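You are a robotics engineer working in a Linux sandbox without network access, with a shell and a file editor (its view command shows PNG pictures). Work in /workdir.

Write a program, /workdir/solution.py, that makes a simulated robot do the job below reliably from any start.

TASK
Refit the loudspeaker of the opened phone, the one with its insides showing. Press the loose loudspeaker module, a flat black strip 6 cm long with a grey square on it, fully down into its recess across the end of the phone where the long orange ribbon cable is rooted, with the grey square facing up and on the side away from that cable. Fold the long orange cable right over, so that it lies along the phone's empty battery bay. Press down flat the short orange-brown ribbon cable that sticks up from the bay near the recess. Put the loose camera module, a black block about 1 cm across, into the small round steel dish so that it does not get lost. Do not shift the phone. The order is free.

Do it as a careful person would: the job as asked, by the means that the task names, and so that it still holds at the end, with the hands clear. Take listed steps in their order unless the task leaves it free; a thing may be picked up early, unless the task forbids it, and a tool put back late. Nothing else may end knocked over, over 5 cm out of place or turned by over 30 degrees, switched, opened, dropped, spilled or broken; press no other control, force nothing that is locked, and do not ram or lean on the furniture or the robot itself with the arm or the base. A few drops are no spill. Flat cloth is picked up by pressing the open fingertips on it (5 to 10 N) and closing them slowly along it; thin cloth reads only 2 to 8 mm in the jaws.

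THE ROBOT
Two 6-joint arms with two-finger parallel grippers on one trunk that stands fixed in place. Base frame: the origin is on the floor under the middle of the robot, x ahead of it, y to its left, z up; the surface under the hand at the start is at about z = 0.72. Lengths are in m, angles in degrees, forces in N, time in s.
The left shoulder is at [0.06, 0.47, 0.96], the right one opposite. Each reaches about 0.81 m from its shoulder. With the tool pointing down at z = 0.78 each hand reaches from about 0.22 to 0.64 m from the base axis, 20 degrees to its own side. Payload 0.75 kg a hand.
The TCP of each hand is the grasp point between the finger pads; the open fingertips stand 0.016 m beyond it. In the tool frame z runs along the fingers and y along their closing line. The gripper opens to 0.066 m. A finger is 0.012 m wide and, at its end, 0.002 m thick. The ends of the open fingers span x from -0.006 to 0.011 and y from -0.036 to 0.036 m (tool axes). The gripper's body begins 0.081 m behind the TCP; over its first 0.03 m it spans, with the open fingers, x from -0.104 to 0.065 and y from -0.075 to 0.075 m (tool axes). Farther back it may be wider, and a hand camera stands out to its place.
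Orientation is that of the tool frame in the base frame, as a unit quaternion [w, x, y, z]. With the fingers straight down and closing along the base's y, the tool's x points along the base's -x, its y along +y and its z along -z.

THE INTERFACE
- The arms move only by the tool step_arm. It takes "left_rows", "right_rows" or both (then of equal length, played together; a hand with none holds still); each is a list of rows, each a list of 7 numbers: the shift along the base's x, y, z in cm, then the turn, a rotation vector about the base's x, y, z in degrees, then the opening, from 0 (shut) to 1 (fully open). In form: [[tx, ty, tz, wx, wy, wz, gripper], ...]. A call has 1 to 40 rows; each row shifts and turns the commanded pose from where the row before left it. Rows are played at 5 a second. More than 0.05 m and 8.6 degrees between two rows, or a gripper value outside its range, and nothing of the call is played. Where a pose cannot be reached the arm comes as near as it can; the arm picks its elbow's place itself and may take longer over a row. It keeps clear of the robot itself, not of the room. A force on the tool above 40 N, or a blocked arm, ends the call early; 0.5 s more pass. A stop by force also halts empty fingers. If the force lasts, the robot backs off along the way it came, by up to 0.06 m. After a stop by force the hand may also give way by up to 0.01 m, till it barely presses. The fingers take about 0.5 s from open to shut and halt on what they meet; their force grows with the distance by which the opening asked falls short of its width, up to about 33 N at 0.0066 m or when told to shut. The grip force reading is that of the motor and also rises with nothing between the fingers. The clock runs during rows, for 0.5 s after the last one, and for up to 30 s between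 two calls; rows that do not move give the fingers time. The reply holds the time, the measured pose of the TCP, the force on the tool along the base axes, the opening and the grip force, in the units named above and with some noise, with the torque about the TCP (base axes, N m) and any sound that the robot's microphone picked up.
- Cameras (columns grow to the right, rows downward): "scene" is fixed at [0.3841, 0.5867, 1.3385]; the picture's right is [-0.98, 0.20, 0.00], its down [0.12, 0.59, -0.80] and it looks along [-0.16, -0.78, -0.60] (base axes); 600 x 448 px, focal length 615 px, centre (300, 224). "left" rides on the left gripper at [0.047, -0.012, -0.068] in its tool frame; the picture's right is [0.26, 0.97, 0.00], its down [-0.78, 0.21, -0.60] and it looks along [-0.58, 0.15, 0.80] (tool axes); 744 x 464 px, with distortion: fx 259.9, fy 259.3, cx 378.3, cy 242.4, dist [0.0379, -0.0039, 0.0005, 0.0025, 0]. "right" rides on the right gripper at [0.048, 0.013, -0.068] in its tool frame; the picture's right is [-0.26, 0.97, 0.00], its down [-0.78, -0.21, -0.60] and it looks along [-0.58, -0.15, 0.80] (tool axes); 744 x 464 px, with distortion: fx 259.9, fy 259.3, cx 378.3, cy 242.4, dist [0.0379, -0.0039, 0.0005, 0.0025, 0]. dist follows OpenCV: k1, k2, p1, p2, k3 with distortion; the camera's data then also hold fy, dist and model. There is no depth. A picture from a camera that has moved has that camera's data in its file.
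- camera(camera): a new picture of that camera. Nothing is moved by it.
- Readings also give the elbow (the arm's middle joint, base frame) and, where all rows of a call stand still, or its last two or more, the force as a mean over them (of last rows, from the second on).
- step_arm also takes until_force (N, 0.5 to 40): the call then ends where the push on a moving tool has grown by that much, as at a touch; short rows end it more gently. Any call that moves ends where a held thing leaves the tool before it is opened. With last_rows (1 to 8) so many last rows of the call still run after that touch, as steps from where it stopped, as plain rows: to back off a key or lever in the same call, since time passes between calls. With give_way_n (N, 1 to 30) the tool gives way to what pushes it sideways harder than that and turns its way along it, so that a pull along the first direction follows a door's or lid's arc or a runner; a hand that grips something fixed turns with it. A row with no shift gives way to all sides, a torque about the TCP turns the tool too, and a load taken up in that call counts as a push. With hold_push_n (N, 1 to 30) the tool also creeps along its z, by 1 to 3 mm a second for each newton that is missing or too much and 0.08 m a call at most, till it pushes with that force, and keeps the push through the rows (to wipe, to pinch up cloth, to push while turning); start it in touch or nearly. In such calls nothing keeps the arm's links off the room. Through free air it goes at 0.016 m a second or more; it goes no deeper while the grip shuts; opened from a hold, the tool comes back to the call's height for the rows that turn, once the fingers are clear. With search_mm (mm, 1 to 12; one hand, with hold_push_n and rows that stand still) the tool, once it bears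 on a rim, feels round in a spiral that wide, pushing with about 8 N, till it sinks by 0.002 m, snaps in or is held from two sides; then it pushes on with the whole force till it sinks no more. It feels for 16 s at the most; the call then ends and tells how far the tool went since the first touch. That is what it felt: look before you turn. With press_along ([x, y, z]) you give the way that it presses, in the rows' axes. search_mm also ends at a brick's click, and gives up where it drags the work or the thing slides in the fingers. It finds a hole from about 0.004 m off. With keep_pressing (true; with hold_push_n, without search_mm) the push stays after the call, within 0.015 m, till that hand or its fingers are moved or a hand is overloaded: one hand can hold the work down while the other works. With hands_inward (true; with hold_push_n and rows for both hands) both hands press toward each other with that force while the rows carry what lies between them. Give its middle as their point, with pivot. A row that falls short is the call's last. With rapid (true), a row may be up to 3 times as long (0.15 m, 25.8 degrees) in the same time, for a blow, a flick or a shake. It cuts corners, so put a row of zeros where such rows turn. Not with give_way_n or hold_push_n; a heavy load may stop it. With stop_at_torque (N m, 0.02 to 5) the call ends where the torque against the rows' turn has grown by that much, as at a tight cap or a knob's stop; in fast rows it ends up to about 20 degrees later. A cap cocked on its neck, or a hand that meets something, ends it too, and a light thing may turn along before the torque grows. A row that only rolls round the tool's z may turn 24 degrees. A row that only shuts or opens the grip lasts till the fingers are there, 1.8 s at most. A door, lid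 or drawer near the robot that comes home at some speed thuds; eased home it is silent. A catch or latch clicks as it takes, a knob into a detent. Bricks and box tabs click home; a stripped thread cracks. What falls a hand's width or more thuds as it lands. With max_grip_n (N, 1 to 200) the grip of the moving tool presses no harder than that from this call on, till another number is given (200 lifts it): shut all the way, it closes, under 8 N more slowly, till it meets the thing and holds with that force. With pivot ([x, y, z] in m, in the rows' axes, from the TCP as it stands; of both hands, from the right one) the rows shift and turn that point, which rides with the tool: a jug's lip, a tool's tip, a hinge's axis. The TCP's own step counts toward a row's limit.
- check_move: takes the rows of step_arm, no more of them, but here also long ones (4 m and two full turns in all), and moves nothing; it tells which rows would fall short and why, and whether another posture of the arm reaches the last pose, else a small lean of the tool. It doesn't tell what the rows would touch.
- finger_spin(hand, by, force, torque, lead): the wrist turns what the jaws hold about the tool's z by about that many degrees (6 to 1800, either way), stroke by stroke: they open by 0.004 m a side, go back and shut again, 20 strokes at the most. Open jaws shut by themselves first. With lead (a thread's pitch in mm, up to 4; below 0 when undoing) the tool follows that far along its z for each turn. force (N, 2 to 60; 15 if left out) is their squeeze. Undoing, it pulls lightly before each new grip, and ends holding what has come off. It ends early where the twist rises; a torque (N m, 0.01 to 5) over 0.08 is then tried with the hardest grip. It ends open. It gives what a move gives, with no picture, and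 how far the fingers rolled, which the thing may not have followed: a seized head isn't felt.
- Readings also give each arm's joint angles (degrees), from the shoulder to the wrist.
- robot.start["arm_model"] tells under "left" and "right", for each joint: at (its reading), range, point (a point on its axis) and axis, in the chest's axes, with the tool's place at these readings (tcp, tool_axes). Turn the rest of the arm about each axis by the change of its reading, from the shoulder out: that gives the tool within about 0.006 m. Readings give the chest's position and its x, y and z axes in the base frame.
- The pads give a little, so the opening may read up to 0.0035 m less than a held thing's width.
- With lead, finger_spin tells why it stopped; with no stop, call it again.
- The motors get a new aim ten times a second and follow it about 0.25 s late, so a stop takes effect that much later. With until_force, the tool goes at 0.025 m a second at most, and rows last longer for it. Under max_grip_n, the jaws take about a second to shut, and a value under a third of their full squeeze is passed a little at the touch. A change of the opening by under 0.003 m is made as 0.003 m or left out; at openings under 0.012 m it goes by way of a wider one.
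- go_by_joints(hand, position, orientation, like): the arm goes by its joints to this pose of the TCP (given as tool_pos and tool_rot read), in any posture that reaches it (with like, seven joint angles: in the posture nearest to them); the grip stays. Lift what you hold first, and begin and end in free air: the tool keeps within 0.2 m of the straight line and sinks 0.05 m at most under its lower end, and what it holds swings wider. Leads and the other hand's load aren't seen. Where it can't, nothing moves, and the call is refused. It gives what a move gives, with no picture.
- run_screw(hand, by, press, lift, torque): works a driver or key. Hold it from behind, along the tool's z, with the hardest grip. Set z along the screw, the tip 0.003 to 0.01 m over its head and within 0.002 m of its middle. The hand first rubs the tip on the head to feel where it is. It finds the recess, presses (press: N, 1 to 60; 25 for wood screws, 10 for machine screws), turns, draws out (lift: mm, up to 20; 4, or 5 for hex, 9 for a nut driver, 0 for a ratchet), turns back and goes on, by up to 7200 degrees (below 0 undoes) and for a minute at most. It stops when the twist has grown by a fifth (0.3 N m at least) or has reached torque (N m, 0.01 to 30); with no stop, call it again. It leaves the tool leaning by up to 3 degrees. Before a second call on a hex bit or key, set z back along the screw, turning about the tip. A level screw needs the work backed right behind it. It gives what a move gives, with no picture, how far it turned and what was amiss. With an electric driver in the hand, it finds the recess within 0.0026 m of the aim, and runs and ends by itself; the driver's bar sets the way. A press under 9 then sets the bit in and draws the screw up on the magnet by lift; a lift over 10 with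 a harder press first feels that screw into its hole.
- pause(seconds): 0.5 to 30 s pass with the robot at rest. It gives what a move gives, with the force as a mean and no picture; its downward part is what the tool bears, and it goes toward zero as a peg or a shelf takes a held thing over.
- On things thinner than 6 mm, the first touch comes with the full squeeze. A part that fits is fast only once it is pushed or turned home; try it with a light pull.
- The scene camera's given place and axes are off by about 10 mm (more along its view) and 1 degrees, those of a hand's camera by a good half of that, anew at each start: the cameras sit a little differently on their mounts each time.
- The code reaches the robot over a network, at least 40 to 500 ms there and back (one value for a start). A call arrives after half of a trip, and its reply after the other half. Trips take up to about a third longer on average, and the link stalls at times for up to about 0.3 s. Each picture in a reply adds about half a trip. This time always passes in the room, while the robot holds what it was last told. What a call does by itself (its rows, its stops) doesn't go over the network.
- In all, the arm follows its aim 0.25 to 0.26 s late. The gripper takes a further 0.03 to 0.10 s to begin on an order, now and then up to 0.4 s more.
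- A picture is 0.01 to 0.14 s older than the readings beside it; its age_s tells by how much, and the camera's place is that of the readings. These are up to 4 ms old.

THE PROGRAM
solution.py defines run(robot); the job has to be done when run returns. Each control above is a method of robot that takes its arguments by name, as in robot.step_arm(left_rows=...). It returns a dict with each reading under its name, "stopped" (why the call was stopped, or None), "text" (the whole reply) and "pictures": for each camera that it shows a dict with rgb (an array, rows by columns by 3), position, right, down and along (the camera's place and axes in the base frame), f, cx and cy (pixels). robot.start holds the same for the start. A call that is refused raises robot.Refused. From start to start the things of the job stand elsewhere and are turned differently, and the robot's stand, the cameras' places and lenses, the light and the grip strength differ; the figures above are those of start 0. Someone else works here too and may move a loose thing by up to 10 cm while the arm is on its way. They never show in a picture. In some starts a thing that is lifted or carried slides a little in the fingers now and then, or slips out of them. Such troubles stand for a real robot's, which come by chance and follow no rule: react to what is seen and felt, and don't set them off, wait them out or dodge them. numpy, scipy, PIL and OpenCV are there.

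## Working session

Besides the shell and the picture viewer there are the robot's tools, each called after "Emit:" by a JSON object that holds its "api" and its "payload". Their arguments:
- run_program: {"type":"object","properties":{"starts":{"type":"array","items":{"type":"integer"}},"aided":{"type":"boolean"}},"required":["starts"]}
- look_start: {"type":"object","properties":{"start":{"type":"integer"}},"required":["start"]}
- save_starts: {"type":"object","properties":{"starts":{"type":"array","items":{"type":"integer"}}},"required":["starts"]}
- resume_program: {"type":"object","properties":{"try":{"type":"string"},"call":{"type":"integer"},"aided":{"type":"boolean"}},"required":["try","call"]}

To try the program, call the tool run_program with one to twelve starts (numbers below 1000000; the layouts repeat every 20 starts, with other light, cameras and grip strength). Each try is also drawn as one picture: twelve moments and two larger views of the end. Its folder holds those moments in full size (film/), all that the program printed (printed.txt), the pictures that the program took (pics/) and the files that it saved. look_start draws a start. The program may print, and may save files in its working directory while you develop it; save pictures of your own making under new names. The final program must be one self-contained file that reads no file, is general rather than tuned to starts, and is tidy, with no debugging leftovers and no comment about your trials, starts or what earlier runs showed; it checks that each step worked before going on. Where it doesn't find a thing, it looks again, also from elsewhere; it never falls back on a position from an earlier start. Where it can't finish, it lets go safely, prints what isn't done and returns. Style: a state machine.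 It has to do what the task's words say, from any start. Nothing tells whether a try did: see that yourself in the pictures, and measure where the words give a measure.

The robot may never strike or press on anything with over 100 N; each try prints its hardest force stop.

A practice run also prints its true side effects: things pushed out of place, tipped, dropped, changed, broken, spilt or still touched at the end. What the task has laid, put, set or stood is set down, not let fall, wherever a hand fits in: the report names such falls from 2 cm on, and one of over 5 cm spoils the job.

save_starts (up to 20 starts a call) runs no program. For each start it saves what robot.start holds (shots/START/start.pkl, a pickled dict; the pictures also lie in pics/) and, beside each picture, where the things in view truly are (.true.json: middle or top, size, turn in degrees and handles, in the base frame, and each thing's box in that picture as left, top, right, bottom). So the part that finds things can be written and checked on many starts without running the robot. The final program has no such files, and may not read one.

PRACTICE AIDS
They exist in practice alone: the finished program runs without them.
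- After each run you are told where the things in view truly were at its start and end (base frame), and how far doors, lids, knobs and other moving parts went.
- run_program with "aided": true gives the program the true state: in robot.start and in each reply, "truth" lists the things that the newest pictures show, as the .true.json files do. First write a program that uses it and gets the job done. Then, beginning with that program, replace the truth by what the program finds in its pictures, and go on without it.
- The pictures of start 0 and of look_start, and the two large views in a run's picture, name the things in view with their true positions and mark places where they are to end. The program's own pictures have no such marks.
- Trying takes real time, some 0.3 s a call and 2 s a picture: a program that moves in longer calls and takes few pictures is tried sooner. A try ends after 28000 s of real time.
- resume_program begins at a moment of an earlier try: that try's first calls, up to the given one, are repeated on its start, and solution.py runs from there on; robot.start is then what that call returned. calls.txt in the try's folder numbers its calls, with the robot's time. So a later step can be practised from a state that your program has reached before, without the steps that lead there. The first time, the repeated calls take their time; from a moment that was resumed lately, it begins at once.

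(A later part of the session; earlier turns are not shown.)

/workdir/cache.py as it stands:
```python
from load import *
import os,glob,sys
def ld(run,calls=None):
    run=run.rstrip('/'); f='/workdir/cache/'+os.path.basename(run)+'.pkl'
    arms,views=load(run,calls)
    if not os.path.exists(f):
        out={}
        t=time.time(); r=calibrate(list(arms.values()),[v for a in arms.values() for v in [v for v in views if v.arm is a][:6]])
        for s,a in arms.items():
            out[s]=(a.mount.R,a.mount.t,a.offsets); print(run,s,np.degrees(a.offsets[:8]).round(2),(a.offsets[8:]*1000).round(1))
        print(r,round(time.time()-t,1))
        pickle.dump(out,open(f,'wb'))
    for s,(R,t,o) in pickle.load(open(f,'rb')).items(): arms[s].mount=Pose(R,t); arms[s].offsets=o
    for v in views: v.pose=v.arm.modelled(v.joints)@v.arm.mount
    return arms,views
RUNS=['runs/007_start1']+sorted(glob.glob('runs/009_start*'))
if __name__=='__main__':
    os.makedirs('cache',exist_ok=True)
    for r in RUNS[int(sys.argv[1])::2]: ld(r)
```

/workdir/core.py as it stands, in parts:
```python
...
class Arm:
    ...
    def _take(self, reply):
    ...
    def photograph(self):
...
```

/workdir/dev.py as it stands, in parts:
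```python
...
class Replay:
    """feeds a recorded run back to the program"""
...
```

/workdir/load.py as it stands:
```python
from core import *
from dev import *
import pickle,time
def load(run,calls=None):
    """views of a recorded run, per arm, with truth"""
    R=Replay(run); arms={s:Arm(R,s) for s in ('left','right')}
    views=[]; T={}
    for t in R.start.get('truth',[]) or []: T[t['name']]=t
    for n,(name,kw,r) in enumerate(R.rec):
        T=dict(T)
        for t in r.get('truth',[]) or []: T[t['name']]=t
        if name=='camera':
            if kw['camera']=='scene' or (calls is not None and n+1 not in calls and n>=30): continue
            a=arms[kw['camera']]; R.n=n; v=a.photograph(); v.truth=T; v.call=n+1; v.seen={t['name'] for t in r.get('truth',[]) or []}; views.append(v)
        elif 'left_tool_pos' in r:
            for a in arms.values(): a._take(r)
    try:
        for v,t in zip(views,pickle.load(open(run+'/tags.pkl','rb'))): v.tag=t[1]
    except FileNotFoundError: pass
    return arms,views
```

Emit:
{"api": "run_program", "payload": {"starts": [45,49,52,53,54,55], "aided": true}}

```text
start 45: the program ran to its end; ended at 546 s after 230 calls; force stops 0; side effects: none; picture: runs/040_start45/film.png
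truly, at the start (base frame, m): old loudspeaker module middle [0.437, 0.05, 0.722], turned -90.0 degrees; phone speaker seat top [0.292, -0.028, 0.722], turned -92.0 degrees; wide orange flat cable middle [0.325, -0.025, 0.742], turned to 60.0 degrees (shut 0.0, open 180.0); short brown flat cable middle [0.271, -0.002, 0.738], turned to 52.0 degrees (shut 0.0, open 100.0); front camera module middle [0.498, 0.033, 0.722], turned -122.0 degrees; steel screw dish middle [0.518, -0.062, 0.728], turned 79.0 degrees; wide cable plug middle [0.339, -0.061, 0.791], turned to -11.0 degrees (shut -25.0, open 1.0); wide cable middle middle [0.332, -0.042, 0.768], turned to -7.1 degrees (shut -25.0, open 1.0); old phone battery pull tab middle [0.386, -0.144, 0.722], turned to -9.0 degrees (shut -9.0, open 180.0); old phone battery middle [0.358, -0.116, 0.722], turned -136.0 degrees; blue flux box middle [0.461, 0.244, 0.75], turned -46.0 degrees; swivel cap middle [0.385, 0.158, 0.728], turned to 0.0 degrees (shut 0.0, open 360.0); precision screwdriver middle [0.339, 0.194, 0.726], turned -37.0 degrees; old phone battery lead middle [0.38, -0.065, 0.723], turned to -0.1 degrees (shut -10.0, open 170.0); ports drawer middle [0.499, -0.333, 0.839], slid to 0.0 (shut 0.0, open 0.105); solder paste box middle [0.428, 0.263, 0.738], turned -115.0 degrees
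truly, at the end (base frame, m): old loudspeaker module middle [0.293, -0.028, 0.724], turned -92.0 degrees; phone speaker seat top [0.292, -0.028, 0.722], turned -92.0 degrees; wide orange flat cable middle [0.321, 0.001, 0.727], turned to 180.0 degrees (shut 0.0, open 180.0); short brown flat cable middle [0.271, 0.006, 0.723], turned to -0.0 degrees (shut 0.0, open 100.0); front camera module middle [0.519, -0.06, 0.726], turned -120.0 degrees; steel screw dish middle [0.518, -0.062, 0.728], turned 79.0 degrees; ports drawer middle [0.499, -0.333, 0.839], slid to 0.0 (shut 0.0, open 0.105); brackets drawer middle [0.499, -0.333, 0.788], slid to 0.0 (shut 0.0, open 0.105); small parts cabinet middle [0.495, -0.42, 0.798], turned 90.0 degrees; navy tin lid middle [0.399, 0.283, 0.736], turned -90.0 degrees; solder paste box middle [0.428, 0.263, 0.738], turned -115.0 degrees; clear parts tub middle [0.46, 0.298, 0.75], turned -46.0 degrees; blue flux box middle [0.461, 0.244, 0.75], turned -46.0 degrees; black pry card middle [0.389, 0.283, 0.72], turned -90.0 degrees; old blue toothbrush middle [0.297, 0.304, 0.727], turned -90.0 degrees; ribbed pry tool middle [0.301, 0.235, 0.724], turned 171.0 degrees
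truly, parts that move: wide orange flat cable turns from 0 (shut) to 180 (open) degrees: 60 at the start, 60 to 180 on the way, 180 at the end; short brown flat cable turns from 0 (shut) to 100 (open) degrees: 52 at the start, -0 to 52 on the way, -0 at the end; wide cable plug turns from -25 (shut) to 1 (open) degrees: -11 at the start, -11 to -3.3 on the way, -3.3 at the end; wide cable middle turns from -25 (shut) to 1 (open) degrees: -7.1 at the start, -7.1 to 1 on the way, 1 at the end; old phone battery pull tab turns from -9 (shut) to 180 (open) degrees: -9 at the start, -9 to -9 on the way, -9 at the end; swivel cap turns from 0 (shut) to 360 (open) degrees: 0 at the start, 0 to 0 on the way, 0 at the end; old phone battery lead turns from -10 (shut) to 170 (open) degrees: -0.1 at the start, -0.1 to -0.1 on the way, -0.1 at the end; ports drawer slides from 0 (shut) to 105 (open) mm: 0 at the start, 0 to 0 on the way, 0 at the end

start 49: the program ran to its end; ended at 493 s after 260 calls; force stops 0; side effects: none; picture: runs/040_start49/film.png
truly, at the start (base frame, m): old loudspeaker module middle [0.487, 0.15, 0.722], turned -90.0 degrees; phone speaker seat top [0.342, 0.072, 0.722], turned -92.0 degrees; wide orange flat cable middle [0.375, 0.075, 0.742], turned to 60.0 degrees (shut 0.0, open 180.0); short brown flat cable middle [0.321, 0.098, 0.738], turned to 52.0 degrees (shut 0.0, open 100.0); front camera module middle [0.505, 0.085, 0.722], turned 143.0 degrees; steel screw dish middle [0.546, 0.026, 0.728], turned 25.0 degrees; wide cable plug middle [0.389, 0.038, 0.791], turned to -11.0 degrees (shut -25.0, open 1.0); precision screwdriver middle [0.389, 0.294, 0.726], turned -37.0 degrees; swivel cap middle [0.435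, 0.258, 0.728], turned to 0.0 degrees (shut 0.0, open 360.0); fine tweezer leaf middle [0.335, 0.268, 0.724], turned to 8.2 degrees (shut 0.0, open 8.0); fine tweezers middle [0.343, 0.275, 0.724], turned 1.0 degrees; wide cable middle middle [0.382, 0.058, 0.768], turned to -7.1 degrees (shut -25.0, open 1.0); perforated tweezer leaf middle [0.341, 0.307, 0.726], turned to 1.7 degrees (shut 0.0, open 2.0); perforated tweezers middle [0.333, 0.312, 0.723], turned 147.0 degrees; ribbed pry tool middle [0.351, 0.335, 0.724], turned 171.0 degrees; sim eject pin middle [0.417, 0.306, 0.72], turned -90.0 degrees
truly, at the end (base frame, m): old loudspeaker module middle [0.345, 0.063, 0.724], turned -91.0 degrees; phone speaker seat top [0.342, 0.063, 0.722], turned -91.0 degrees; wide orange flat cable middle [0.372, 0.092, 0.727], turned to 180.0 degrees (shut 0.0, open 180.0); short brown flat cable middle [0.321, 0.097, 0.723], turned to -0.0 degrees (shut 0.0, open 100.0); front camera module middle [0.547, 0.022, 0.726], turned 119.0 degrees; steel screw dish middle [0.545, 0.027, 0.728], turned 25.0 degrees; small parts cabinet middle [0.545, -0.32, 0.798], turned 90.0 degrees; screen cleaner spray trigger middle [0.459, 0.575, 0.9], turned to -0.0 degrees (shut 0.0, open 20.0); perforated tweezer leaf middle [0.341, 0.307, 0.726], turned to 1.7 degrees (shut 0.0, open 2.0); ribbed pry tool middle [0.351, 0.335, 0.724], turned 171.0 degrees; precision screwdriver middle [0.389, 0.294, 0.726], turned -37.0 degrees; perforated tweezers middle [0.333, 0.312, 0.723], turned 147.0 degrees; fine tweezers middle [0.343, 0.275, 0.724], turned 1.0 degrees; fine tweezer leaf middle [0.335, 0.268, 0.724], turned to 8.2 degrees (shut 0.0, open 8.0); navy tin lid middle [0.449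, 0.383, 0.736], turned -90.0 degrees; old blue toothbrush middle [0.347, 0.404, 0.727], turned -90.0 degrees
truly, parts that move: wide orange flat cable turns from 0 (shut) to 180 (open) degrees: 60 at the start, 60 to 180 on the way, 180 at the end; short brown flat cable turns from 0 (shut) to 100 (open) degrees: 52 at the start, 0 to 52 on the way, -0 at the end; wide cable plug turns from -25 (shut) to 1 (open) degrees: -11 at the start, -11 to -3.2 on the way, -3.3 at the end; swivel cap turns from 0 (shut) to 360 (open) degrees: 0 at the start, 0 to 0 on the way, 0 at the end; fine tweezer leaf turns from 0 (shut) to 8 (open) degrees: 8.2 at the start, 8.2 to 8.2 on the way, 8.2 at the end; wide cable middle turns from -25 (shut) to 1 (open) degrees: -7.1 at the start, -7.1 to 1 on the way, 1 at the end; perforated tweezer leaf turns from 0 (shut) to 2 (open) degrees: 1.7 at the start, 1.7 to 1.7 on the way, 1.7 at the end; old phone battery pull tab turns from -9 (shut) to 180 (open) degrees: -9 at the start, -9 to -9 on the way, -9 at the end

start 52: the program ran to its end; ended at 501 s after 209 calls; force stops 0; side effects: none; picture: runs/040_start52/film.png
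truly, at the start (base frame, m): old loudspeaker module middle [0.437, 0.1, 0.722], turned -90.0 degrees; phone speaker seat top [0.292, 0.022, 0.722], turned -92.0 degrees; wide orange flat cable middle [0.325, 0.025, 0.742], turned to 60.0 degrees (shut 0.0, open 180.0); short brown flat cable middle [0.271, 0.048, 0.738], turned to 52.0 degrees (shut 0.0, open 100.0); front camera module middle [0.405, 0.081, 0.722], turned 10.0 degrees; steel screw dish middle [0.466, -0.075, 0.728], turned -178.0 degrees; wide cable plug middle [0.339, -0.011, 0.791], turned to -11.0 degrees (shut -25.0, open 1.0); wide cable middle middle [0.332, 0.008, 0.768], turned to -7.1 degrees (shut -25.0, open 1.0); old phone battery middle [0.358, -0.066, 0.722], turned -136.0 degrees; old phone battery pull tab middle [0.386, -0.094, 0.722], turned to -9.0 degrees (shut -9.0, open 180.0); old phone battery lead middle [0.38, -0.015, 0.723], turned to -0.1 degrees (shut -10.0, open 170.0); precision screwdriver middle [0.339, 0.244, 0.726], turned -37.0 degrees; swivel cap middle [0.385, 0.208, 0.728], turned to 0.0 degrees (shut 0.0, open 360.0); blue flux box middle [0.461, 0.294, 0.75], turned -46.0 degrees; perforated tweezer leaf middle [0.291, 0.257, 0.726], turned to 1.7 degrees (shut 0.0, open 2.0); ribbed pry tool middle [0.301, 0.285, 0.724], turned 171.0 degrees
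truly, at the end (base frame, m): old loudspeaker module middle [0.293, 0.02, 0.724], turned -92.0 degrees; phone speaker seat top [0.292, 0.021, 0.722], turned -92.0 degrees; wide orange flat cable middle [0.321, 0.05, 0.727], turned to 180.0 degrees (shut 0.0, open 180.0); short brown flat cable middle [0.271, 0.055, 0.723], turned to -0.0 degrees (shut 0.0, open 100.0); front camera module middle [0.465, -0.074, 0.726], turned -60.0 degrees; steel screw dish middle [0.466, -0.075, 0.728], turned -178.0 degrees; small parts cabinet middle [0.495, -0.37, 0.798], turned 90.0 degrees; navy tin lid middle [0.399, 0.333, 0.736], turned -90.0 degrees; blue flux box middle [0.461, 0.294, 0.75], turned -46.0 degrees; solder paste box middle [0.428, 0.313, 0.738], turned -115.0 degrees; amber heat tape roll middle [0.433, 0.358, 0.74], turned -90.0 degrees; wipes box middle [0.502, 0.355, 0.761], turned -47.0 degrees; clear parts tub middle [0.46, 0.348, 0.75], turned -46.0 degrees; black pry card middle [0.389, 0.333, 0.72], turned -90.0 degrees; ribbed pry tool middle [0.301, 0.285, 0.724], turned 171.0 degrees; old blue toothbrush middle [0.297, 0.354, 0.727], turned -90.0 degrees
truly, parts that move: wide orange flat cable turns from 0 (shut) to 180 (open) degrees: 60 at the start, 60 to 180 on the way, 180 at the end; short brown flat cable turns from 0 (shut) to 100 (open) degrees: 52 at the start, -0 to 52 on the way, -0 at the end; wide cable plug turns from -25 (shut) to 1 (open) degrees: -11 at the start, -11 to -3.3 on the way, -3.3 at the end; wide cable middle turns from -25 (shut) to 1 (open) degrees: -7.1 at the start, -7.1 to 1 on the way, 1 at the end; old phone battery pull tab turns from -9 (shut) to 180 (open) degrees: -9 at the start, -9 to -9 on the way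, -9 at the end; old phone battery lead turns from -10 (shut) to 170 (open) degrees: -0.1 at the start, -0.1 to -0.1 on the way, -0.1 at the end; swivel cap turns from 0 (shut) to 360 (open) degrees: 0 at the start, 0 to 0 on the way, 0 at the end; perforated tweezer leaf turns from 0 (shut) to 2 (open) degrees: 1.7 at the start, 1.7 to 1.7 on the way, 1.7 at the end

start 53: the program ran to its end; ended at 571 s after 246 calls; force stops 0; side effects: none; picture: runs/040_start53/film.png
truly, at the start (base frame, m): old loudspeaker module middle [0.437, 0.05, 0.722], turned -90.0 degrees; phone speaker seat top [0.292, -0.028, 0.722], turned -92.0 degrees; wide orange flat cable middle [0.325, -0.025, 0.742], turned to 60.0 degrees (shut 0.0, open 180.0); short brown flat cable middle [0.271, -0.002, 0.738], turned to 52.0 degrees (shut 0.0, open 100.0); front camera module middle [0.471, -0.079, 0.722], turned 130.0 degrees; steel screw dish middle [0.556, -0.092, 0.728], turned -10.0 degrees; swivel cap middle [0.385, 0.158, 0.728], turned to 0.0 degrees (shut 0.0, open 360.0); precision screwdriver middle [0.339, 0.194, 0.726], turned -37.0 degrees; blue flux box middle [0.461, 0.244, 0.75], turned -46.0 degrees; sim eject pin middle [0.367, 0.206, 0.72], turned -90.0 degrees; white pry card middle [0.419, 0.163, 0.72], turned -90.0 degrees; solder paste box middle [0.428, 0.263, 0.738], turned -115.0 degrees; navy tin lid middle [0.399, 0.283, 0.736], turned -90.0 degrees; ribbed pry tool middle [0.301, 0.235, 0.724], turned 171.0 degrees; perforated tweezer leaf middle [0.291, 0.207, 0.726], turned to 1.7 degrees (shut 0.0, open 2.0); fine tweezers middle [0.293, 0.175, 0.724], turned 1.0 degrees
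truly, at the end (base frame, m): old loudspeaker module middle [0.292, -0.029, 0.724], turned -90.0 degrees; phone speaker seat top [0.292, -0.028, 0.722], turned -92.0 degrees; wide orange flat cable middle [0.321, 0.001, 0.727], turned to 180.0 degrees (shut 0.0, open 180.0); short brown flat cable middle [0.271, 0.006, 0.723], turned to -0.0 degrees (shut 0.0, open 100.0); front camera module middle [0.556, -0.093, 0.726], turned 121.0 degrees; steel screw dish middle [0.556, -0.092, 0.728], turned -10.0 degrees; brackets drawer middle [0.499, -0.333, 0.788], slid to 0.0 (shut 0.0, open 0.105); small parts cabinet middle [0.495, -0.42, 0.798], turned 90.0 degrees; stickers box middle [0.473, 0.342, 0.754], turned -45.0 degrees; navy tin lid middle [0.399, 0.283, 0.736], turned -90.0 degrees; amber heat tape roll middle [0.433, 0.308, 0.74], turned -90.0 degrees; wipes box middle [0.502, 0.305, 0.761], turned -47.0 degrees; solder paste box middle [0.428, 0.263, 0.738], turned -115.0 degrees; clear parts tub middle [0.46, 0.298, 0.75], turned -46.0 degrees; blue flux box middle [0.461, 0.244, 0.75], turned -46.0 degrees; old blue toothbrush middle [0.297, 0.304, 0.727], turned -90.0 degrees
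truly, parts that move: wide orange flat cable turns from 0 (shut) to 180 (open) degrees: 60 at the start, 60 to 180 on the way, 180 at the end; short brown flat cable turns from 0 (shut) to 100 (open) degrees: 52 at the start, -0 to 52 on the way, -0 at the end; swivel cap turns from 0 (shut) to 360 (open) degrees: 0 at the start, 0 to 0 on the way, 0 at the end; perforated tweezer leaf turns from 0 (shut) to 2 (open) degrees: 1.7 at the start, 1.7 to 1.7 on the way, 1.7 at the end; screen cleaner spray trigger turns from 0 (shut) to 20 (open) degrees: -0 at the start, -0 to -0 on the way, -0 at the end; wide cable plug turns from -25 (shut) to 1 (open) degrees: -11 at the start, -11 to -3.3 on the way, -3.3 at the end; brackets drawer slides from 0 (shut) to 105 (open) mm: 0 at the start, 0 to 0 on the way, 0 at the end; wide cable middle turns from -25 (shut) to 1 (open) degrees: -7.1 at the start, -7.1 to 1 on the way, 1 at the end

start 54: the program ran to its end; ended at 370 s after 170 calls; force stops 0; side effects: none; picture: runs/040_start54/film.png
truly, at the start (base frame, m): old loudspeaker module middle [0.437, -0.05, 0.722], turned -90.0 degrees; phone speaker seat top [0.292, -0.128, 0.722], turned -92.0 degrees; wide orange flat cable middle [0.325, -0.125, 0.742], turned to 60.0 degrees (shut 0.0, open 180.0); short brown flat cable middle [0.271, -0.102, 0.738], turned to 52.0 degrees (shut 0.0, open 100.0); front camera module middle [0.47, 0.001, 0.722], turned 80.0 degrees; steel screw dish middle [0.54, -0.061, 0.728], turned 108.0 degrees; ports drawer middle [0.499, -0.433, 0.839], slid to 0.0 (shut 0.0, open 0.105); brackets drawer middle [0.499, -0.433, 0.788], slid to 0.0 (shut 0.0, open 0.105); small parts cabinet middle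 [0.495, -0.52, 0.798], turned 90.0 degrees; wide cable plug middle [0.339, -0.161, 0.791], turned to -11.0 degrees (shut -25.0, open 1.0); scrap drawer middle [0.499, -0.433, 0.737], slid to 0.0 (shut 0.0, open 0.105); old phone battery pull tab middle [0.386, -0.244, 0.722], turned to -9.0 degrees (shut -9.0, open 180.0); new phone battery lead middle [0.517, -0.301, 0.723], turned to -0.1 degrees (shut -10.0, open 170.0); fine tweezer leaf middle [0.285, 0.068, 0.724], turned to 8.2 degrees (shut 0.0, open 8.0); fine tweezers middle [0.293, 0.075, 0.724], turned 1.0 degrees; old phone battery middle [0.358, -0.216, 0.722], turned -136.0 degrees
truly, at the end (base frame, m): old loudspeaker module middle [0.294, -0.128, 0.724], turned -91.0 degrees; phone speaker seat top [0.292, -0.128, 0.722], turned -92.0 degrees; wide orange flat cable middle [0.321, -0.099, 0.727], turned to 180.0 degrees (shut 0.0, open 180.0); short brown flat cable middle [0.271, -0.094, 0.723], turned to -0.0 degrees (shut 0.0, open 100.0); front camera module middle [0.541, -0.061, 0.726], turned 60.0 degrees; steel screw dish middle [0.54, -0.061, 0.728], turned 108.0 degrees; ports drawer middle [0.499, -0.433, 0.839], slid to 0.0 (shut 0.0, open 0.105); brackets drawer middle [0.499, -0.433, 0.788], slid to 0.0 (shut 0.0, open 0.105); old phone battery pull tab middle [0.386, -0.244, 0.722], turned to -9.0 degrees (shut -9.0, open 180.0); old phone battery middle [0.358, -0.216, 0.722], turned -136.0 degrees; navy tin lid middle [0.399, 0.183, 0.736], turned -90.0 degrees; small parts cabinet middle [0.495, -0.52, 0.798], turned 90.0 degrees; clear parts tub middle [0.46, 0.198, 0.75], turned -46.0 degrees; old blue toothbrush middle [0.297, 0.204, 0.727], turned -90.0 degrees; new phone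 battery lead middle [0.517, -0.301, 0.723], turned to -0.1 degrees (shut -10.0, open 170.0); scrap drawer middle [0.499, -0.433, 0.737], slid to 0.0 (shut 0.0, open 0.105)
truly, parts that move: wide orange flat cable turns from 0 (shut) to 180 (open) degrees: 60 at the start, 60 to 180 on the way, 180 at the end; short brown flat cable turns from 0 (shut) to 100 (open) degrees: 52 at the start, -0 to 52 on the way, -0 at the end; ports drawer slides from 0 (shut) to 105 (open) mm: 0 at the start, 0 to 0 on the way, 0 at the end; brackets drawer slides from 0 (shut) to 105 (open) mm: 0 at the start, 0 to 0 on the way, 0 at the end; wide cable plug turns from -25 (shut) to 1 (open) degrees: -11 at the start, -11 to -3.3 on the way, -3.3 at the end; scrap drawer slides from 0 (shut) to 105 (open) mm: 0 at the start, 0 to 0 on the way, 0 at the end; old phone battery pull tab turns from -9 (shut) to 180 (open) degrees: -9 at the start, -9 to -9 on the way, -9 at the end; new phone battery lead turns from -10 (shut) to 170 (open) degrees: -0.1 at the start, -0.1 to -0.1 on the way, -0.1 at the end

start 55: the program ran to its end; ended at 431 s after 238 calls; force stops 0; side effects: none; picture: runs/040_start55/film.png
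truly, at the start (base frame, m): old loudspeaker module middle [0.487, 0.05, 0.722], turned -90.0 degrees; phone speaker seat top [0.342, -0.028, 0.722], turned -92.0 degrees; wide orange flat cable middle [0.375, -0.025, 0.742], turned to 60.0 degrees (shut 0.0, open 180.0); front camera module middle [0.544, 0.063, 0.722], turned 142.0 degrees; steel screw dish middle [0.57, -0.016, 0.728], turned -16.0 degrees; wide cable plug middle [0.389, -0.062, 0.791], turned to -11.0 degrees (shut -25.0, open 1.0); wide cable middle middle [0.382, -0.042, 0.768], turned to -7.1 degrees (shut -25.0, open 1.0); precision screwdriver middle [0.389, 0.194, 0.726], turned -37.0 degrees; perforated tweezer leaf middle [0.341, 0.207, 0.726], turned to 1.7 degrees (shut 0.0, open 2.0); swivel cap middle [0.435, 0.158, 0.728], turned to 0.0 degrees (shut 0.0, open 360.0); ribbed pry tool middle [0.351, 0.235, 0.724], turned 171.0 degrees; fine tweezers middle [0.343, 0.175, 0.724], turned 1.0 degrees; perforated tweezers middle [0.333, 0.212, 0.723], turned 147.0 degrees; fine tweezer leaf middle [0.335, 0.168, 0.724], turned to 8.2 degrees (shut 0.0, open 8.0); sim eject pin middle [0.417, 0.206, 0.72], turned -90.0 degrees; navy tin lid middle [0.449, 0.283, 0.736], turned -90.0 degrees
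truly, at the end (base frame, m): old loudspeaker module middle [0.342, -0.028, 0.724], turned -92.0 degrees; phone speaker seat top [0.342, -0.028, 0.722], turned -92.0 degrees; wide orange flat cable middle [0.371, 0.001, 0.727], turned to 180.0 degrees (shut 0.0, open 180.0); short brown flat cable middle [0.321, 0.006, 0.723], turned to -0.0 degrees (shut 0.0, open 100.0); front camera module middle [0.572, -0.018, 0.726], turned 150.0 degrees; steel screw dish middle [0.57, -0.016, 0.728], turned -15.0 degrees; ports drawer middle [0.549, -0.333, 0.839], slid to 0.0 (shut 0.0, open 0.105); cameras drawer middle [0.549, -0.42, 0.839], slid to 0.0 (shut 0.0, open 0.105); brackets drawer middle [0.549, -0.333, 0.788], slid to 0.0 (shut 0.0, open 0.105); small parts cabinet middle [0.545, -0.42, 0.798], turned 90.0 degrees; old blue toothbrush middle [0.347, 0.304, 0.727], turned -90.0 degrees; ribbed pry tool middle [0.351, 0.235, 0.724], turned 171.0 degrees; black pry card middle [0.439, 0.283, 0.72], turned -90.0 degrees; trays drawer middle [0.549, -0.42, 0.788], slid to 0.0 (shut 0.0, open 0.105); clear parts tub middle [0.51, 0.298, 0.75], turned -46.0 degrees; blue flux box middle [0.511, 0.244, 0.75], turned -46.0 degrees
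truly, parts that move: wide orange flat cable turns from 0 (shut) to 180 (open) degrees: 60 at the start, 60 to 180 on the way, 180 at the end; wide cable plug turns from -25 (shut) to 1 (open) degrees: -11 at the start, -11 to -3.3 on the way, -3.3 at the end; wide cable middle turns from -25 (shut) to 1 (open) degrees: -7.1 at the start, -7.1 to 1 on the way, 1 at the end; perforated tweezer leaf turns from 0 (shut) to 2 (open) degrees: 1.7 at the start, 1.7 to 1.7 on the way, 1.7 at the end; swivel cap turns from 0 (shut) to 360 (open) degrees: 0 at the start, 0 to 0 on the way, 0 at the end; fine tweezer leaf turns from 0 (shut) to 8 (open) degrees: 8.2 at the start, 8.2 to 8.2 on the way, 8.2 at the end; screen cleaner spray trigger turns from 0 (shut) to 20 (open) degrees: -0 at the start, -0 to -0 on the way, -0 at the end; old phone battery pull tab turns from -9 (shut) to 180 (open) degrees: -9 at the start, -9 to -9 on the way, -9 at the end
```

```bash
cd /workdir; python3 sm.py 040
```

```text
040_start45 l:121/0.75 raise_long l:71/0.73 lay_long l:0/0.8 s:53/0.72 lay_short s:3/0.77 pickM 
    !pick_module: the camera module has been moved
    pickM 
    !pick_module: the camera module is not where it was
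    dish:0 dish:0 pickM dropM dish:92 pickS insertS inspectS  [0.1 0.6 0.5] [-0.4 0.1 -0.6] pressS inspectS  [0.1 0.6 0.6] [-0. -0.1 -0.6] l:-1/0.83 s:1/0.79 dish:84 inspectS  [0.3 0.4 0.2] [-0.1 -0.1 -0.8] DONE
    calls 230
040_start49 l:121/0.79 raise_long l:68/0.74 lay_long l:1/0.87 s:53/0.69 lay_short s:4/0.63 pickM dropM dish:82 pickS 
    !pick_speaker: the loudspeaker has been moved
    pickS search_phone pickS insertS 
    !insert_speaker: the left arm did not get there: stopped in row 7 (left hand): the held thing left the tool; the commanded pose is now the measured one
    recover inspectS  [ 1.3 -1.4 2.6] [-12.9 1.6 -0.2] pushS inspectS  [1.3 1.3 0.6] [ 0.1 -0.3 0.1] pressS inspectS  [1.5 1. 0.4] [0.1 0.1 0.1] l:-1/0.87 s:2/0.63 dish:84 inspectS  [1.4 1. 0.5] [ 0.1 0.4 -0.1] DONE
    calls 260
040_start52 l:120/0.74 raise_long l:70/0.57 lay_long l:1/0.78 s:53/0.73 lay_short s:4/0.81 pickM dropM dish:89 pickS insertS inspectS  [ 0.1 -0. 0. ] [ 0. 0. -0.3] pressS inspectS  [ 0. -0. 0.2] [ 0.2 0.1 -0.4] l:0/0.8 s:4/0.81 dish:88 inspectS  [0.1 0.1 0.4] [ 0.2 -0.3 -0.1] DONE
    calls 209
040_start53 l:122/0.69 raise_long l:71/0.76 lay_long l:-2/0.86 s:53/0.7 lay_short s:4/0.79 pickM 
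    !pick_module: the camera module has been moved
    pickM dropM dish:104 pickS search_phone pickS insertS inspectS  [-0.6 -0.1 -0.6] [-0.2 0.3 1. ] pressS inspectS  [-0.5 -0.1 -0.5] [-0. 0.2 1.1] l:0/0.83 s:6/0.81 dish:104 inspectS  [-0.6 -0.1 -0.5] [-0. 0.1 1.1] DONE
    calls 246
040_start54 l:114/0.63 raise_long l:75/0.73 lay_long l:2/0.78 s:59/0.72 lay_short s:11/0.78 pickM dropM dish:80 pickS insertS inspectS  [ 0.5 -0.1 0.4] [-0.4 0.8 0.1] pressS inspectS  [1.2 0.7 0.6] [-0.3 0.3 0.2] l:1/0.78 s:7/0.79 dish:81 inspectS  [1.2 0.8 0.5] [-0.1 0.6 0.4] DONE
    calls 170
040_start55 l:125/0.68 raise_long l:69/0.8 lay_long l:0/0.87 s:53/0.77 lay_short s:5/0.69 pickM dropM dish:103 pickS insertS inspectS  [-0. 0.4 0.4] [ 0.4 -0.4 0.1] pressS inspectS  [-0.1 0.7 0.2] [ 0.3 -0.5 0. ] l:1/0.87 s:5/0.71 dish:104 inspectS  [0.2 1. 0.9] [-0.3 0.1 -0.3] DONE
    calls 238
```

```bash
cd /workdir; sed -n '/== check_speaker/,$p' runs/040_start49/log.txt | cut -c1-190 | head -110
```

```text
[106] == check_speaker t=214
[106] == pick_speaker t=214
[106]   clutter 0.0
[106]   clutter 0.0
[106]   plan ('left', [(90, 5), (88, 5)])
[109]   spot loudspeaker [487.2 148.2 719.9] -0.1
   [call 110 truth] spk=(0.458, 0.068, 0.722, -92.0, 0)
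[113]   locate loudspeaker 1 (array([457.4,  65.6, 719.4]), np.float64(-2.0))
[113]   spot loudspeaker [457.4  65.6 719.4] -2.1
pick_speaker: the loudspeaker has been moved
[113] == check_speaker t=228
[113] == pick_speaker t=228
[113]   clutter 0.5
[113]   clutter 0.5
[113]   plan None
[120]   locate loudspeaker 3 (array([458.4,  66. , 719.9]), np.float64(-2.0))
[120]   clutter 0.0
[120]   clutter 0.0
[120]   clutter 0.0
[120]   clutter 0.0
[120]   plan ('left', [(-2, 5), (-2, 5)])
[122]   spot loudspeaker [458.   66.3 719.7] -1.9
[126]   spot loudspeaker [457.7  66.7 719.5] -1.9
[130]   touch [-0.7  0.9 -0. ] [-5.   6.6  8.3]
   [call 132 truth] spk=(0.457, 0.07, 0.741, -91.0, 1)
[132]   picked 20.0
   [call 133 truth] spk=(0.321, -0.002, 0.745, -92.0, 1)
   [call 134 truth] spk=(0.32, 0.0, 0.729, -91.0, 1)
   [call 135 truth] spk=(0.32, 0.0, 0.722, -92.0, 0)
[137]   released
[137] == check_speaker t=276
[137]   plan ('left', [(-2, 5)])
[139]   spot phone [342.6  71.8 719.4] -1.8
[139]   empty True
[139] == search_phone t=278
[139]   plan ('left', [(-2, 5)])
[141]   plan ('left', [(-2, 5)])
[143]   plan ('left', [(-2, 5)])
[145]   plan ('left', [(-2, 5)])
[147]   fit grey square [-2.2 -3.  -3.3] [ 2.6  0.1 -2.3] 0.72 1.0
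[147]   fit grey square [-0. -0. -0.] [ 0.   0.1 -0.1] 0.72 1.0
[147]   fit grey square [-0.1 -0.8 -0.7] [-4.9  0.4 -0.7] 1.0 0.53
[147]   fit grey square [0.  0.1 0.5] [-0.2 -1.2  0.2] 1.0 0.54
[147]   fit grey square [-2.8  2.6  0.1] [-1.1 -4.7  7.4] 0.75 0.55
[147]   fit grey square [-0.   0.1 -0. ] [ 0.3  0.1 -0.1] 0.75 0.55
[147]   fit grey square [ 1.6  3.  -4.5] [0.2 1.1 8.1] 0.94 0.96
[147]   fit grey square [-0.  0. -0.] [0.  0.1 0.1] 0.94 0.96
[147]   fit grey square [0.1 0.9 3.5] [ -3.9 -19.5  -0.8] 0.88 0.37
[147]   fit grey square [ 0.2 -0.6  1.2] [ 0.1 -2.7 -1. ] 0.87 0.37
[147]   fit grey square [-0.2 -0.   4.6] [ 13.5 -12.4  -6.8] 0.75 0.58
[147]   fit grey square [ 0.2 -0.2  0.3] [ 2.8  0.2 -1.4] 0.75 0.61
[147]   fit grey square [-1.2  2.8  2.7] [ 1.3 -9.   6.2] 0.75 0.58
[147]   fit grey square [0.1 1.  3.4] [-0.2 -8.2  1.9] 0.75 0.63
[147]   fit grey square [-1.2  2.6  3.2] [ -0.3 -13.1   5.9] 0.75 0.4
[147]   fit grey square [0.5 2.  2.8] [ 1.4 -6.4  5. ] 0.75 0.44
[147] == pick_speaker t=287
[153]   locate loudspeaker 3 (array([321.2,  -1.3, 719.8]), np.float64(-2.0))
[153]   clutter 0.0
[153]   clutter 0.0
[153]   plan ('left', [(88, 5), (88, 5)])
[155]   spot loudspeaker [320.6  -1.8 719.7] -1.7
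[160]   spot loudspeaker [320.2  -1.9 719.5] -1.7
[166]   touch [-0.2  0.2  0.3] [-9.6 18.8  8.6]
   [call 167 truth] spk=(0.321, 0.0, 0.722, -91.0, 0)
   [call 168 truth] spk=(0.32, 0.001, 0.745, -91.0, 1)
[168]   picked 58.1
[168] == insert_speaker t=321
   [call 169 truth] spk=(0.32, 0.002, 0.745, -91.0, 1)
[169]   fit loudspeaker [ 0.1 -0.5 -0.8] [0.7 0.1 0. ] 0.87 1.0
[169]   fit grey square [-0.   0.2  0.2] [-1. -0. -0.] 1.0 1.0
   [call 170 truth] spk=(0.344, 0.071, 0.749, -92.0, 1)
[171]   phone [342.5  71.4 719.4] -1.8
[171]   fit grey square [ 0. -0. -0.] [-0.1 -0.  -0. ] 1.0 0.99
   [call 172 step_arm] stopped in row 7 (left hand): the held thing left the tool; the commanded pose is now the measured one ['stopped in row 7 (left hand): the held thing left the tool; th
   [call 172 truth] spk=(0.344, 0.07, 0.726, -91.0, 14)
insert_speaker: the left arm did not get there: stopped in row 7 (left hand): the held thing left the tool; the commanded pose is now the measured one
[172] == recover t=326
[176] == check_speaker t=337
[176]   plan ('left', [(-2, 5)])
[179]   spot phone [342.6  71.8 719.4] -1.8
[179]   empty False
[179] == inspect_speaker t=346
[179]   plan ('left', [(88, 5), (88, 5)])
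[181]   spot phone [343.   71.  719.3] -1.8
[183]   phone [342.6  71.4 719.5] -1.8
[183]   fit grey square [ 1.3 -1.4  2.6] [-12.9   1.6  -0.2] 1.0 0.99
[183]   fit grey square [1.2 2.6 2.5] [-13.    1.8  -0.2] 1.0 0.99
[183]   fit grey square [-2.7 -1.5  2.6] [-13.    1.4  -0.1] 1.0 0.99
[183]   fit grey square [-2.8  2.5  2.4] [-12.7   2.1  -0.2] 1.0 0.99
[183]   LIE [ 1.3 -1.4  2.6] [-12.9   1.6  -0.2]
[183] == push_speaker t=353
[183]   plan ('left', [(-2, 5), (-2, 5)])
[186]   spot phone [342.8  71.6 719.4] -1.8
[189]   phone [342.3  72.9 719.3] -1.7
[193]   touch [-1.  -0.1 -1. ] [-6.9 10.2  4.3]
[198]   phone [342.   72.9 719.3] -1.7
[204]   touch [ 1.1  0.3 -0.2] [-2.5  2.   3.9]
   [call 205 truth] spk=(0.344, 0.073, 0.724, -91.0, 0)
   [call 206 truth] spk=(0.344, 0.064, 0.724, -91.0, 0) seat=(0.342, 0.064, 0.722, -91.0, None) root=179.9
   [call 207 truth] spk=(0.344, 0.065, 0.724, -91.0, 0) seat=(0.341, 0.064, 0.722, -91.0, None) plug=-3.2
[207] == check_speaker t=390
[207]   plan ('left', [(-2, 5)])
[209]   locate phone 1 (array([342.7,  64. , 719.3]), np.float64(-2.0))
[209]   spot phone [342.7  64.  719.3] -1.6
[209]   empty False
[209] == inspect_speaker t=392
[209]   plan ('left', [(88, 5), (88, 5)])
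[211]   spot phone [342.6  63.4 719.3] -1.6
[213]   phone [342.2  64.1 719.2] -1.6
[213]   fit grey square [1.3 1.2 0.5] [ 0.1 -0.2  0.1] 1.0 0.99
```

```bash
cd /workdir; sed -n '/== check_speaker/,$p' runs/040_start53/log.txt | cut -c1-190 | head -50; head -8 runs/040_start53/log.txt | cut -c1-200
```

```text
[118] == check_speaker t=289
[118] == pick_speaker t=289
[118]   clutter 1.0
[118]   clutter 1.0
[118]   plan None
[125]   locate loudspeaker 3 (array([438.7,  46.1, 719.9]), np.float64(-0.0))
[125]   clutter 0.0
[125]   clutter 0.0
[125]   clutter 0.0
[125]   clutter 0.0
[125]   plan ('left', [(0, 10), (-2, 10)])
[129]   spot loudspeaker [439.3  46.3 719.8] -0.2
[131]   spot loudspeaker [439.5  46.  719.7] -0.2
[135]   touch [-0.5 -0.   0.3] [-0.7 -0.3  9.3]
   [call 136 truth] spk=(0.437, 0.049, 0.722, -90.0, 0)
   [call 137 truth] spk=(0.436, 0.05, 0.741, -90.0, 0)
[137]   picked 20.0
   [call 138 truth] spk=(0.377, -0.036, 0.746, -92.0, 0)
   [call 139 truth] spk=(0.378, -0.037, 0.727, -92.0, 0)
   [call 140 truth] spk=(0.378, -0.035, 0.729, -91.0, 0)
   [call 141 truth] spk=(0.378, -0.036, 0.722, -91.0, 0)
[143]   released
[143] == check_speaker t=347
[143]   plan ('left', [(178, 5)])
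[145]   spot phone [294.7 -31.2 719.2] -1.8
[145]   empty True
[145] == search_phone t=353
[145]   plan ('left', [(178, 5)])
[147]   plan ('left', [(-2, 5)])
[149]   plan ('right', [(-2, 5)])
[153]   plan ('left', [(-2, 5)])
[157]   fit grey square [ 1.  -0.5 -3.8] [ 0.3 -0.6 -1.6] 0.77 1.0
[157]   fit grey square [-0. -0. -0.] [-0.   0.1 -0. ] 0.77 1.0
[157]   fit grey square [ 1.1  1.5 -5.3] [0.3 1.5 2.8] 0.89 0.95
[157]   fit grey square [-0.  0. -0.] [0.  0.1 0. ] 0.89 0.95
[157]   fit grey square [-0.6 -1.2 -2. ] [-4.2  3.3 -0.7] 1.0 0.51
[157]   fit grey square [-0.   0.   0.6] [-0.7 -1.9  0.2] 1.0 0.51
[157]   fit grey square [-0.4 -2.6  6.6] [  2.2 -27.3  -5.5] 0.81 0.39
[157]   fit grey square [ 0.3 -0.9  0.5] [ 3.1 -0.4 -2.4] 0.82 0.35
[157]   fit grey square [-1.4  4.5  4.2] [  3.8 -10.6  13.9] 1.0 0.35
[157]   fit grey square [0.4 0.5 0.9] [ 3.  -1.6  1.3] 1.0 0.34
[157]   fit grey square [ 0.6  0.7 -2. ] [-3.9  1.7 -2. ] 0.62 0.41
[157]   fit grey square [ 0.   0.1 -0.1] [0.8 0.1 0.3] 0.62 0.4
[157]   fit grey square [ 1.5  2.2 -3. ] [15.6 -5.2  0.3] 1.0 0.38
[157]   fit grey square [ 0.7 -0.1  0. ] [ 0.1 -0.2 -0.1] 1.0 0.38
[157]   fit grey square [-1.8 -0.6  2.4] [11.3 -6.8 -5.7] 0.63 0.48
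[157]   fit grey square [-0.2  0.4  1.4] [ 0.8 -5.1  1.3] 0.63 0.54
[157] == pick_speaker t=394
[163]   locate loudspeaker 3 (array([379.6, -39.9, 719.8]), np.float64(-2.0))
[163]   clutter 0.0
[0] == survey t=0
   [call 1 truth] spk=(0.437, 0.05, 0.722, -90.0, 0) seat=(0.292, -0.028, 0.722, -92.0, None) root=60.0 short=52.0 mod=(0.471, -0.079, 0.722, 130.0, 0) dish=(0.556, -0.092, 0.728, -10.0, 0) plug=-11.0
   [call 3 truth] mid=-7.1
[29]   locate phone 12 (array([293.5, -30.3, 719.7]), np.float64(-2.0))
[29]   locate loudspeaker 12 (array([439. ,  46.3, 719.9]), np.float64(-0.0))
[29]   locate camera module 12 (array([471.5, -80.8, 720. ]), np.float64(125.0))
[29]   locate dish 12 (array([556.8, -93.5, 722. ]), np.float64(0.0))
[29] == check_long_cable t=56
```

```bash
cd /workdir; cat > t46.py <<'E'
from cache import *
import re
r1=lambda a:np.round(np.asarray(a)*1000,1)
def tips(run,base,a,b):
    arms,views=ld('runs/'+base,[]); R=Replay('runs/'+run)
    for x in arms.values(): x.robot=R
    for n,(name,kw,r) in enumerate(R.rec,1):
        if name=='camera':
            R.n=n-1; arms[kw['camera']].photograph() if n>a-6 and n<b else None; continue
        for x in arms.values(): x._take(r)
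        if a<=n<=b:
            x=arms['left' if 'left_rows' in kw or kw.get('hand')=='left' else 'right']; t=x.tip
            print(n,r1(t.t),'roll mm',r1(t.R[2,1]*0.033),'y',t.R[:,1].round(2),r1(x.opening),x.force)
if __name__=='__main__':
    tips(sys.argv[1],sys.argv[2],int(sys.argv[3]),int(sys.argv[4]))
E
python3 t46.py 040_start49 040_start49 187 207; python3 t46.py 034_start51 023_start51 84 92; python3 t46.py 037_start43 023_start43 90 97;  python3 t46.py 037_start43 023_start43 112 118
```

```text
runs/040_start49 left [ 0.47  0.58 -0.11 -1.06 -0.14  0.38  0.14 -0.27] [ 0.4 -1.9  2.7 -0.9 -0.8 -0.4]
runs/040_start49 right [ 0.57  0.25 -0.05 -2.4  -0.03  0.57  0.12 -0.2 ] [-0.4  1.9 -1.1  0.2  0.2  0.4]
None 17.3
187 [336.7  84.6 844.6] roll mm -0.1 y [-0.03 -1.   -0.  ] 66.1 [-0.4 -0.9  1.4]
188 [349.6  84.5 739.9] roll mm 0.0 y [-0.03 -1.    0.  ] 66.1 [-7.8  8.5  0.4]
190 [349.3  84.1 732.7] roll mm 0.1 y [-0.03 -1.    0.  ] 66.1 [-6.5 10.2  4.6]
191 [349.2  84.  732.4] roll mm 0.0 y [-0.03 -1.    0.  ] 66.1 [-2.7  4.8  5.2]
192 [349.5  83.3 732.3] roll mm 0.1 y [-0.03 -1.    0.  ] 66.1 [0.3 1.8 6.2]
193 [348.3  84.8 729.3] roll mm -0.1 y [-0.04 -1.   -0.  ] 66.1 [-6.9 10.2  4.3]
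194 [349.9  82.9 734.9] roll mm 0.2 y [-0.04 -1.    0.01] 66.1 [ 5.2 -7.  -8.4]
195 [349.1  86.  737.2] roll mm -0.1 y [-0.03 -1.   -0.  ] 66.1 [ 5.3 -8.6 -5.4]
196 [347.5  85.2 738.6] roll mm -0.1 y [-0.03 -1.   -0.  ] 66.1 [-3.   4.7 -4.5]
197 [348.9  84.7 739.6] roll mm -0.1 y [-0.03 -1.   -0.  ] 66.1 [ 2.  -2.4 -3.5]
199 [350.2  83.7 733.2] roll mm 0.1 y [-0.03 -1.    0.  ] 66.1 [-6.1  7.2  4.3]
200 [350.6  83.5 733.1] roll mm 0.1 y [-0.03 -1.    0.  ] 66.1 [-0.7  0.2  3.9]
201 [350.   83.7 731.7] roll mm 0.2 y [-0.03 -1.    0.01] 66.1 [-3.3  4.   3.6]
202 [350.   83.9 731.3] roll mm 0.2 y [-0.03 -1.    0.01] 66.1 [-1.2  1.   4.8]
203 [349.9  84.2 731.3] roll mm 0.1 y [-0.03 -1.    0.  ] 66.1 [-0.3  0.2  3.8]
204 [350.5  85.2 730.1] roll mm 0.0 y [-0.03 -1.    0.  ] 66.1 [-2.5  2.   3.9]
205 [349.4  85.3 728.6] roll mm -0.1 y [-0.04 -1.   -0.  ] 48.1 [-0.3  0.4  3.5]
206 [349.5  85.3 728.5] roll mm 0.0 y [-0.04 -1.    0.  ] 66.1 [ 2.7 -4.5  0.6]
207 [341.3  84.7 846.4] roll mm 0.1 y [-0.05 -1.    0.  ] 66.1 [ 4.9 -7.7 -2. ]
85 [320.7 -63.9 732.2] roll mm -0.1 y [-0.02 -1.   -0.  ] 66.0 [ -7.7 -10.7   4.7]
86 [320.7 -63.7 731.2] roll mm -0.1 y [-0.02 -1.   -0.  ] 66.0 [-5.5 -8.5  4.9]
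87 [320.8 -64.2 730.4] roll mm -0.0 y [-0.03 -1.   -0.  ] 66.0 [-4.  -7.7  4.4]
88 [320.9 -64.1 730.2] roll mm -0.0 y [-0.03 -1.   -0.  ] 66.0 [-0.5 -1.5  4.9]
89 [320.6 -64.9 728.3] roll mm 0.1 y [-0.03 -1.    0.  ] 66.0 [-3.4 -5.9  3.9]
90 [319.9 -65.7 726.9] roll mm 0.2 y [-0.03 -1.    0.01] 45.2 [-5.8 -9.1  3.4]
91 [320.6 -64.6 726.7] roll mm 0.0 y [-0.03 -1.    0.  ] 66.0 [2.8 5.3 1.3]
92 [311.  -64.2 844. ] roll mm 0.1 y [-0.02 -1.    0.  ] 66.0 [-3.8 -7.6 -6.3]
90 [ 350.2 -110.2  730.8] roll mm 0.0 y [-0.02 -1.    0.  ] 66.1 [-3.8 -3.9  3.8]
91 [ 350.3 -110.5  730.2] roll mm 0.0 y [-0.02 -1.    0.  ] 66.1 [-4.  -4.3  4.3]
92 [ 350.3 -110.6  730. ] roll mm 0.0 y [-0.03 -1.    0.  ] 66.1 [-3.3 -3.3  4.5]
93 [ 350.3 -110.7  729.8] roll mm 0.0 y [-0.03 -1.    0.  ] 66.1 [1.7 3.  5. ]
94 [ 350.4 -110.6  729.6] roll mm -0.0 y [-0.03 -1.   -0.  ] 66.1 [1.8 3.7 4. ]
95 [ 349.2 -112.3  728.1] roll mm 0.3 y [-0.03 -1.    0.01] 48.7 [-6.8 -9.4  4. ]
96 [ 349.  -112.4  728.1] roll mm 0.3 y [-0.03 -1.    0.01] 65.5 [-4.8 -6.2  1.1]
97 [ 339.5 -111.2  843.6] roll mm 0.4 y [-0.03 -1.    0.01] 65.5 [-1.  -2.2 -5.5]
112 [ 349.  -111.   731.1] roll mm 0.1 y [-0.03 -1.    0.  ] 65.5 [1.  1.  5.2]
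113 [ 348.6 -111.7  730.2] roll mm 0.1 y [-0.02 -1.    0.  ] 65.5 [2.6 2.5 5.9]
114 [ 348.4 -111.9  729.9] roll mm 0.1 y [-0.02 -1.    0.  ] 65.5 [1.9 2.  5. ]
115 [ 347.9 -111.9  729.5] roll mm 0.1 y [-0.02 -1.    0.  ] 65.5 [1.  1.4 5.2]
116 [ 347.4 -112.4  728.5] roll mm 0.2 y [-0.02 -1.    0.01] 45.2 [1.7 1.  2.8]
117 [ 347.2 -112.4  728.4] roll mm 0.2 y [-0.02 -1.    0.01] 66.1 [-2.1 -2.1 -1. ]
118 [ 337.3 -111.8  843.7] roll mm 0.2 y [-0.03 -1.    0.01] 66.1 [-1.6 -2.3 -6. ]
```

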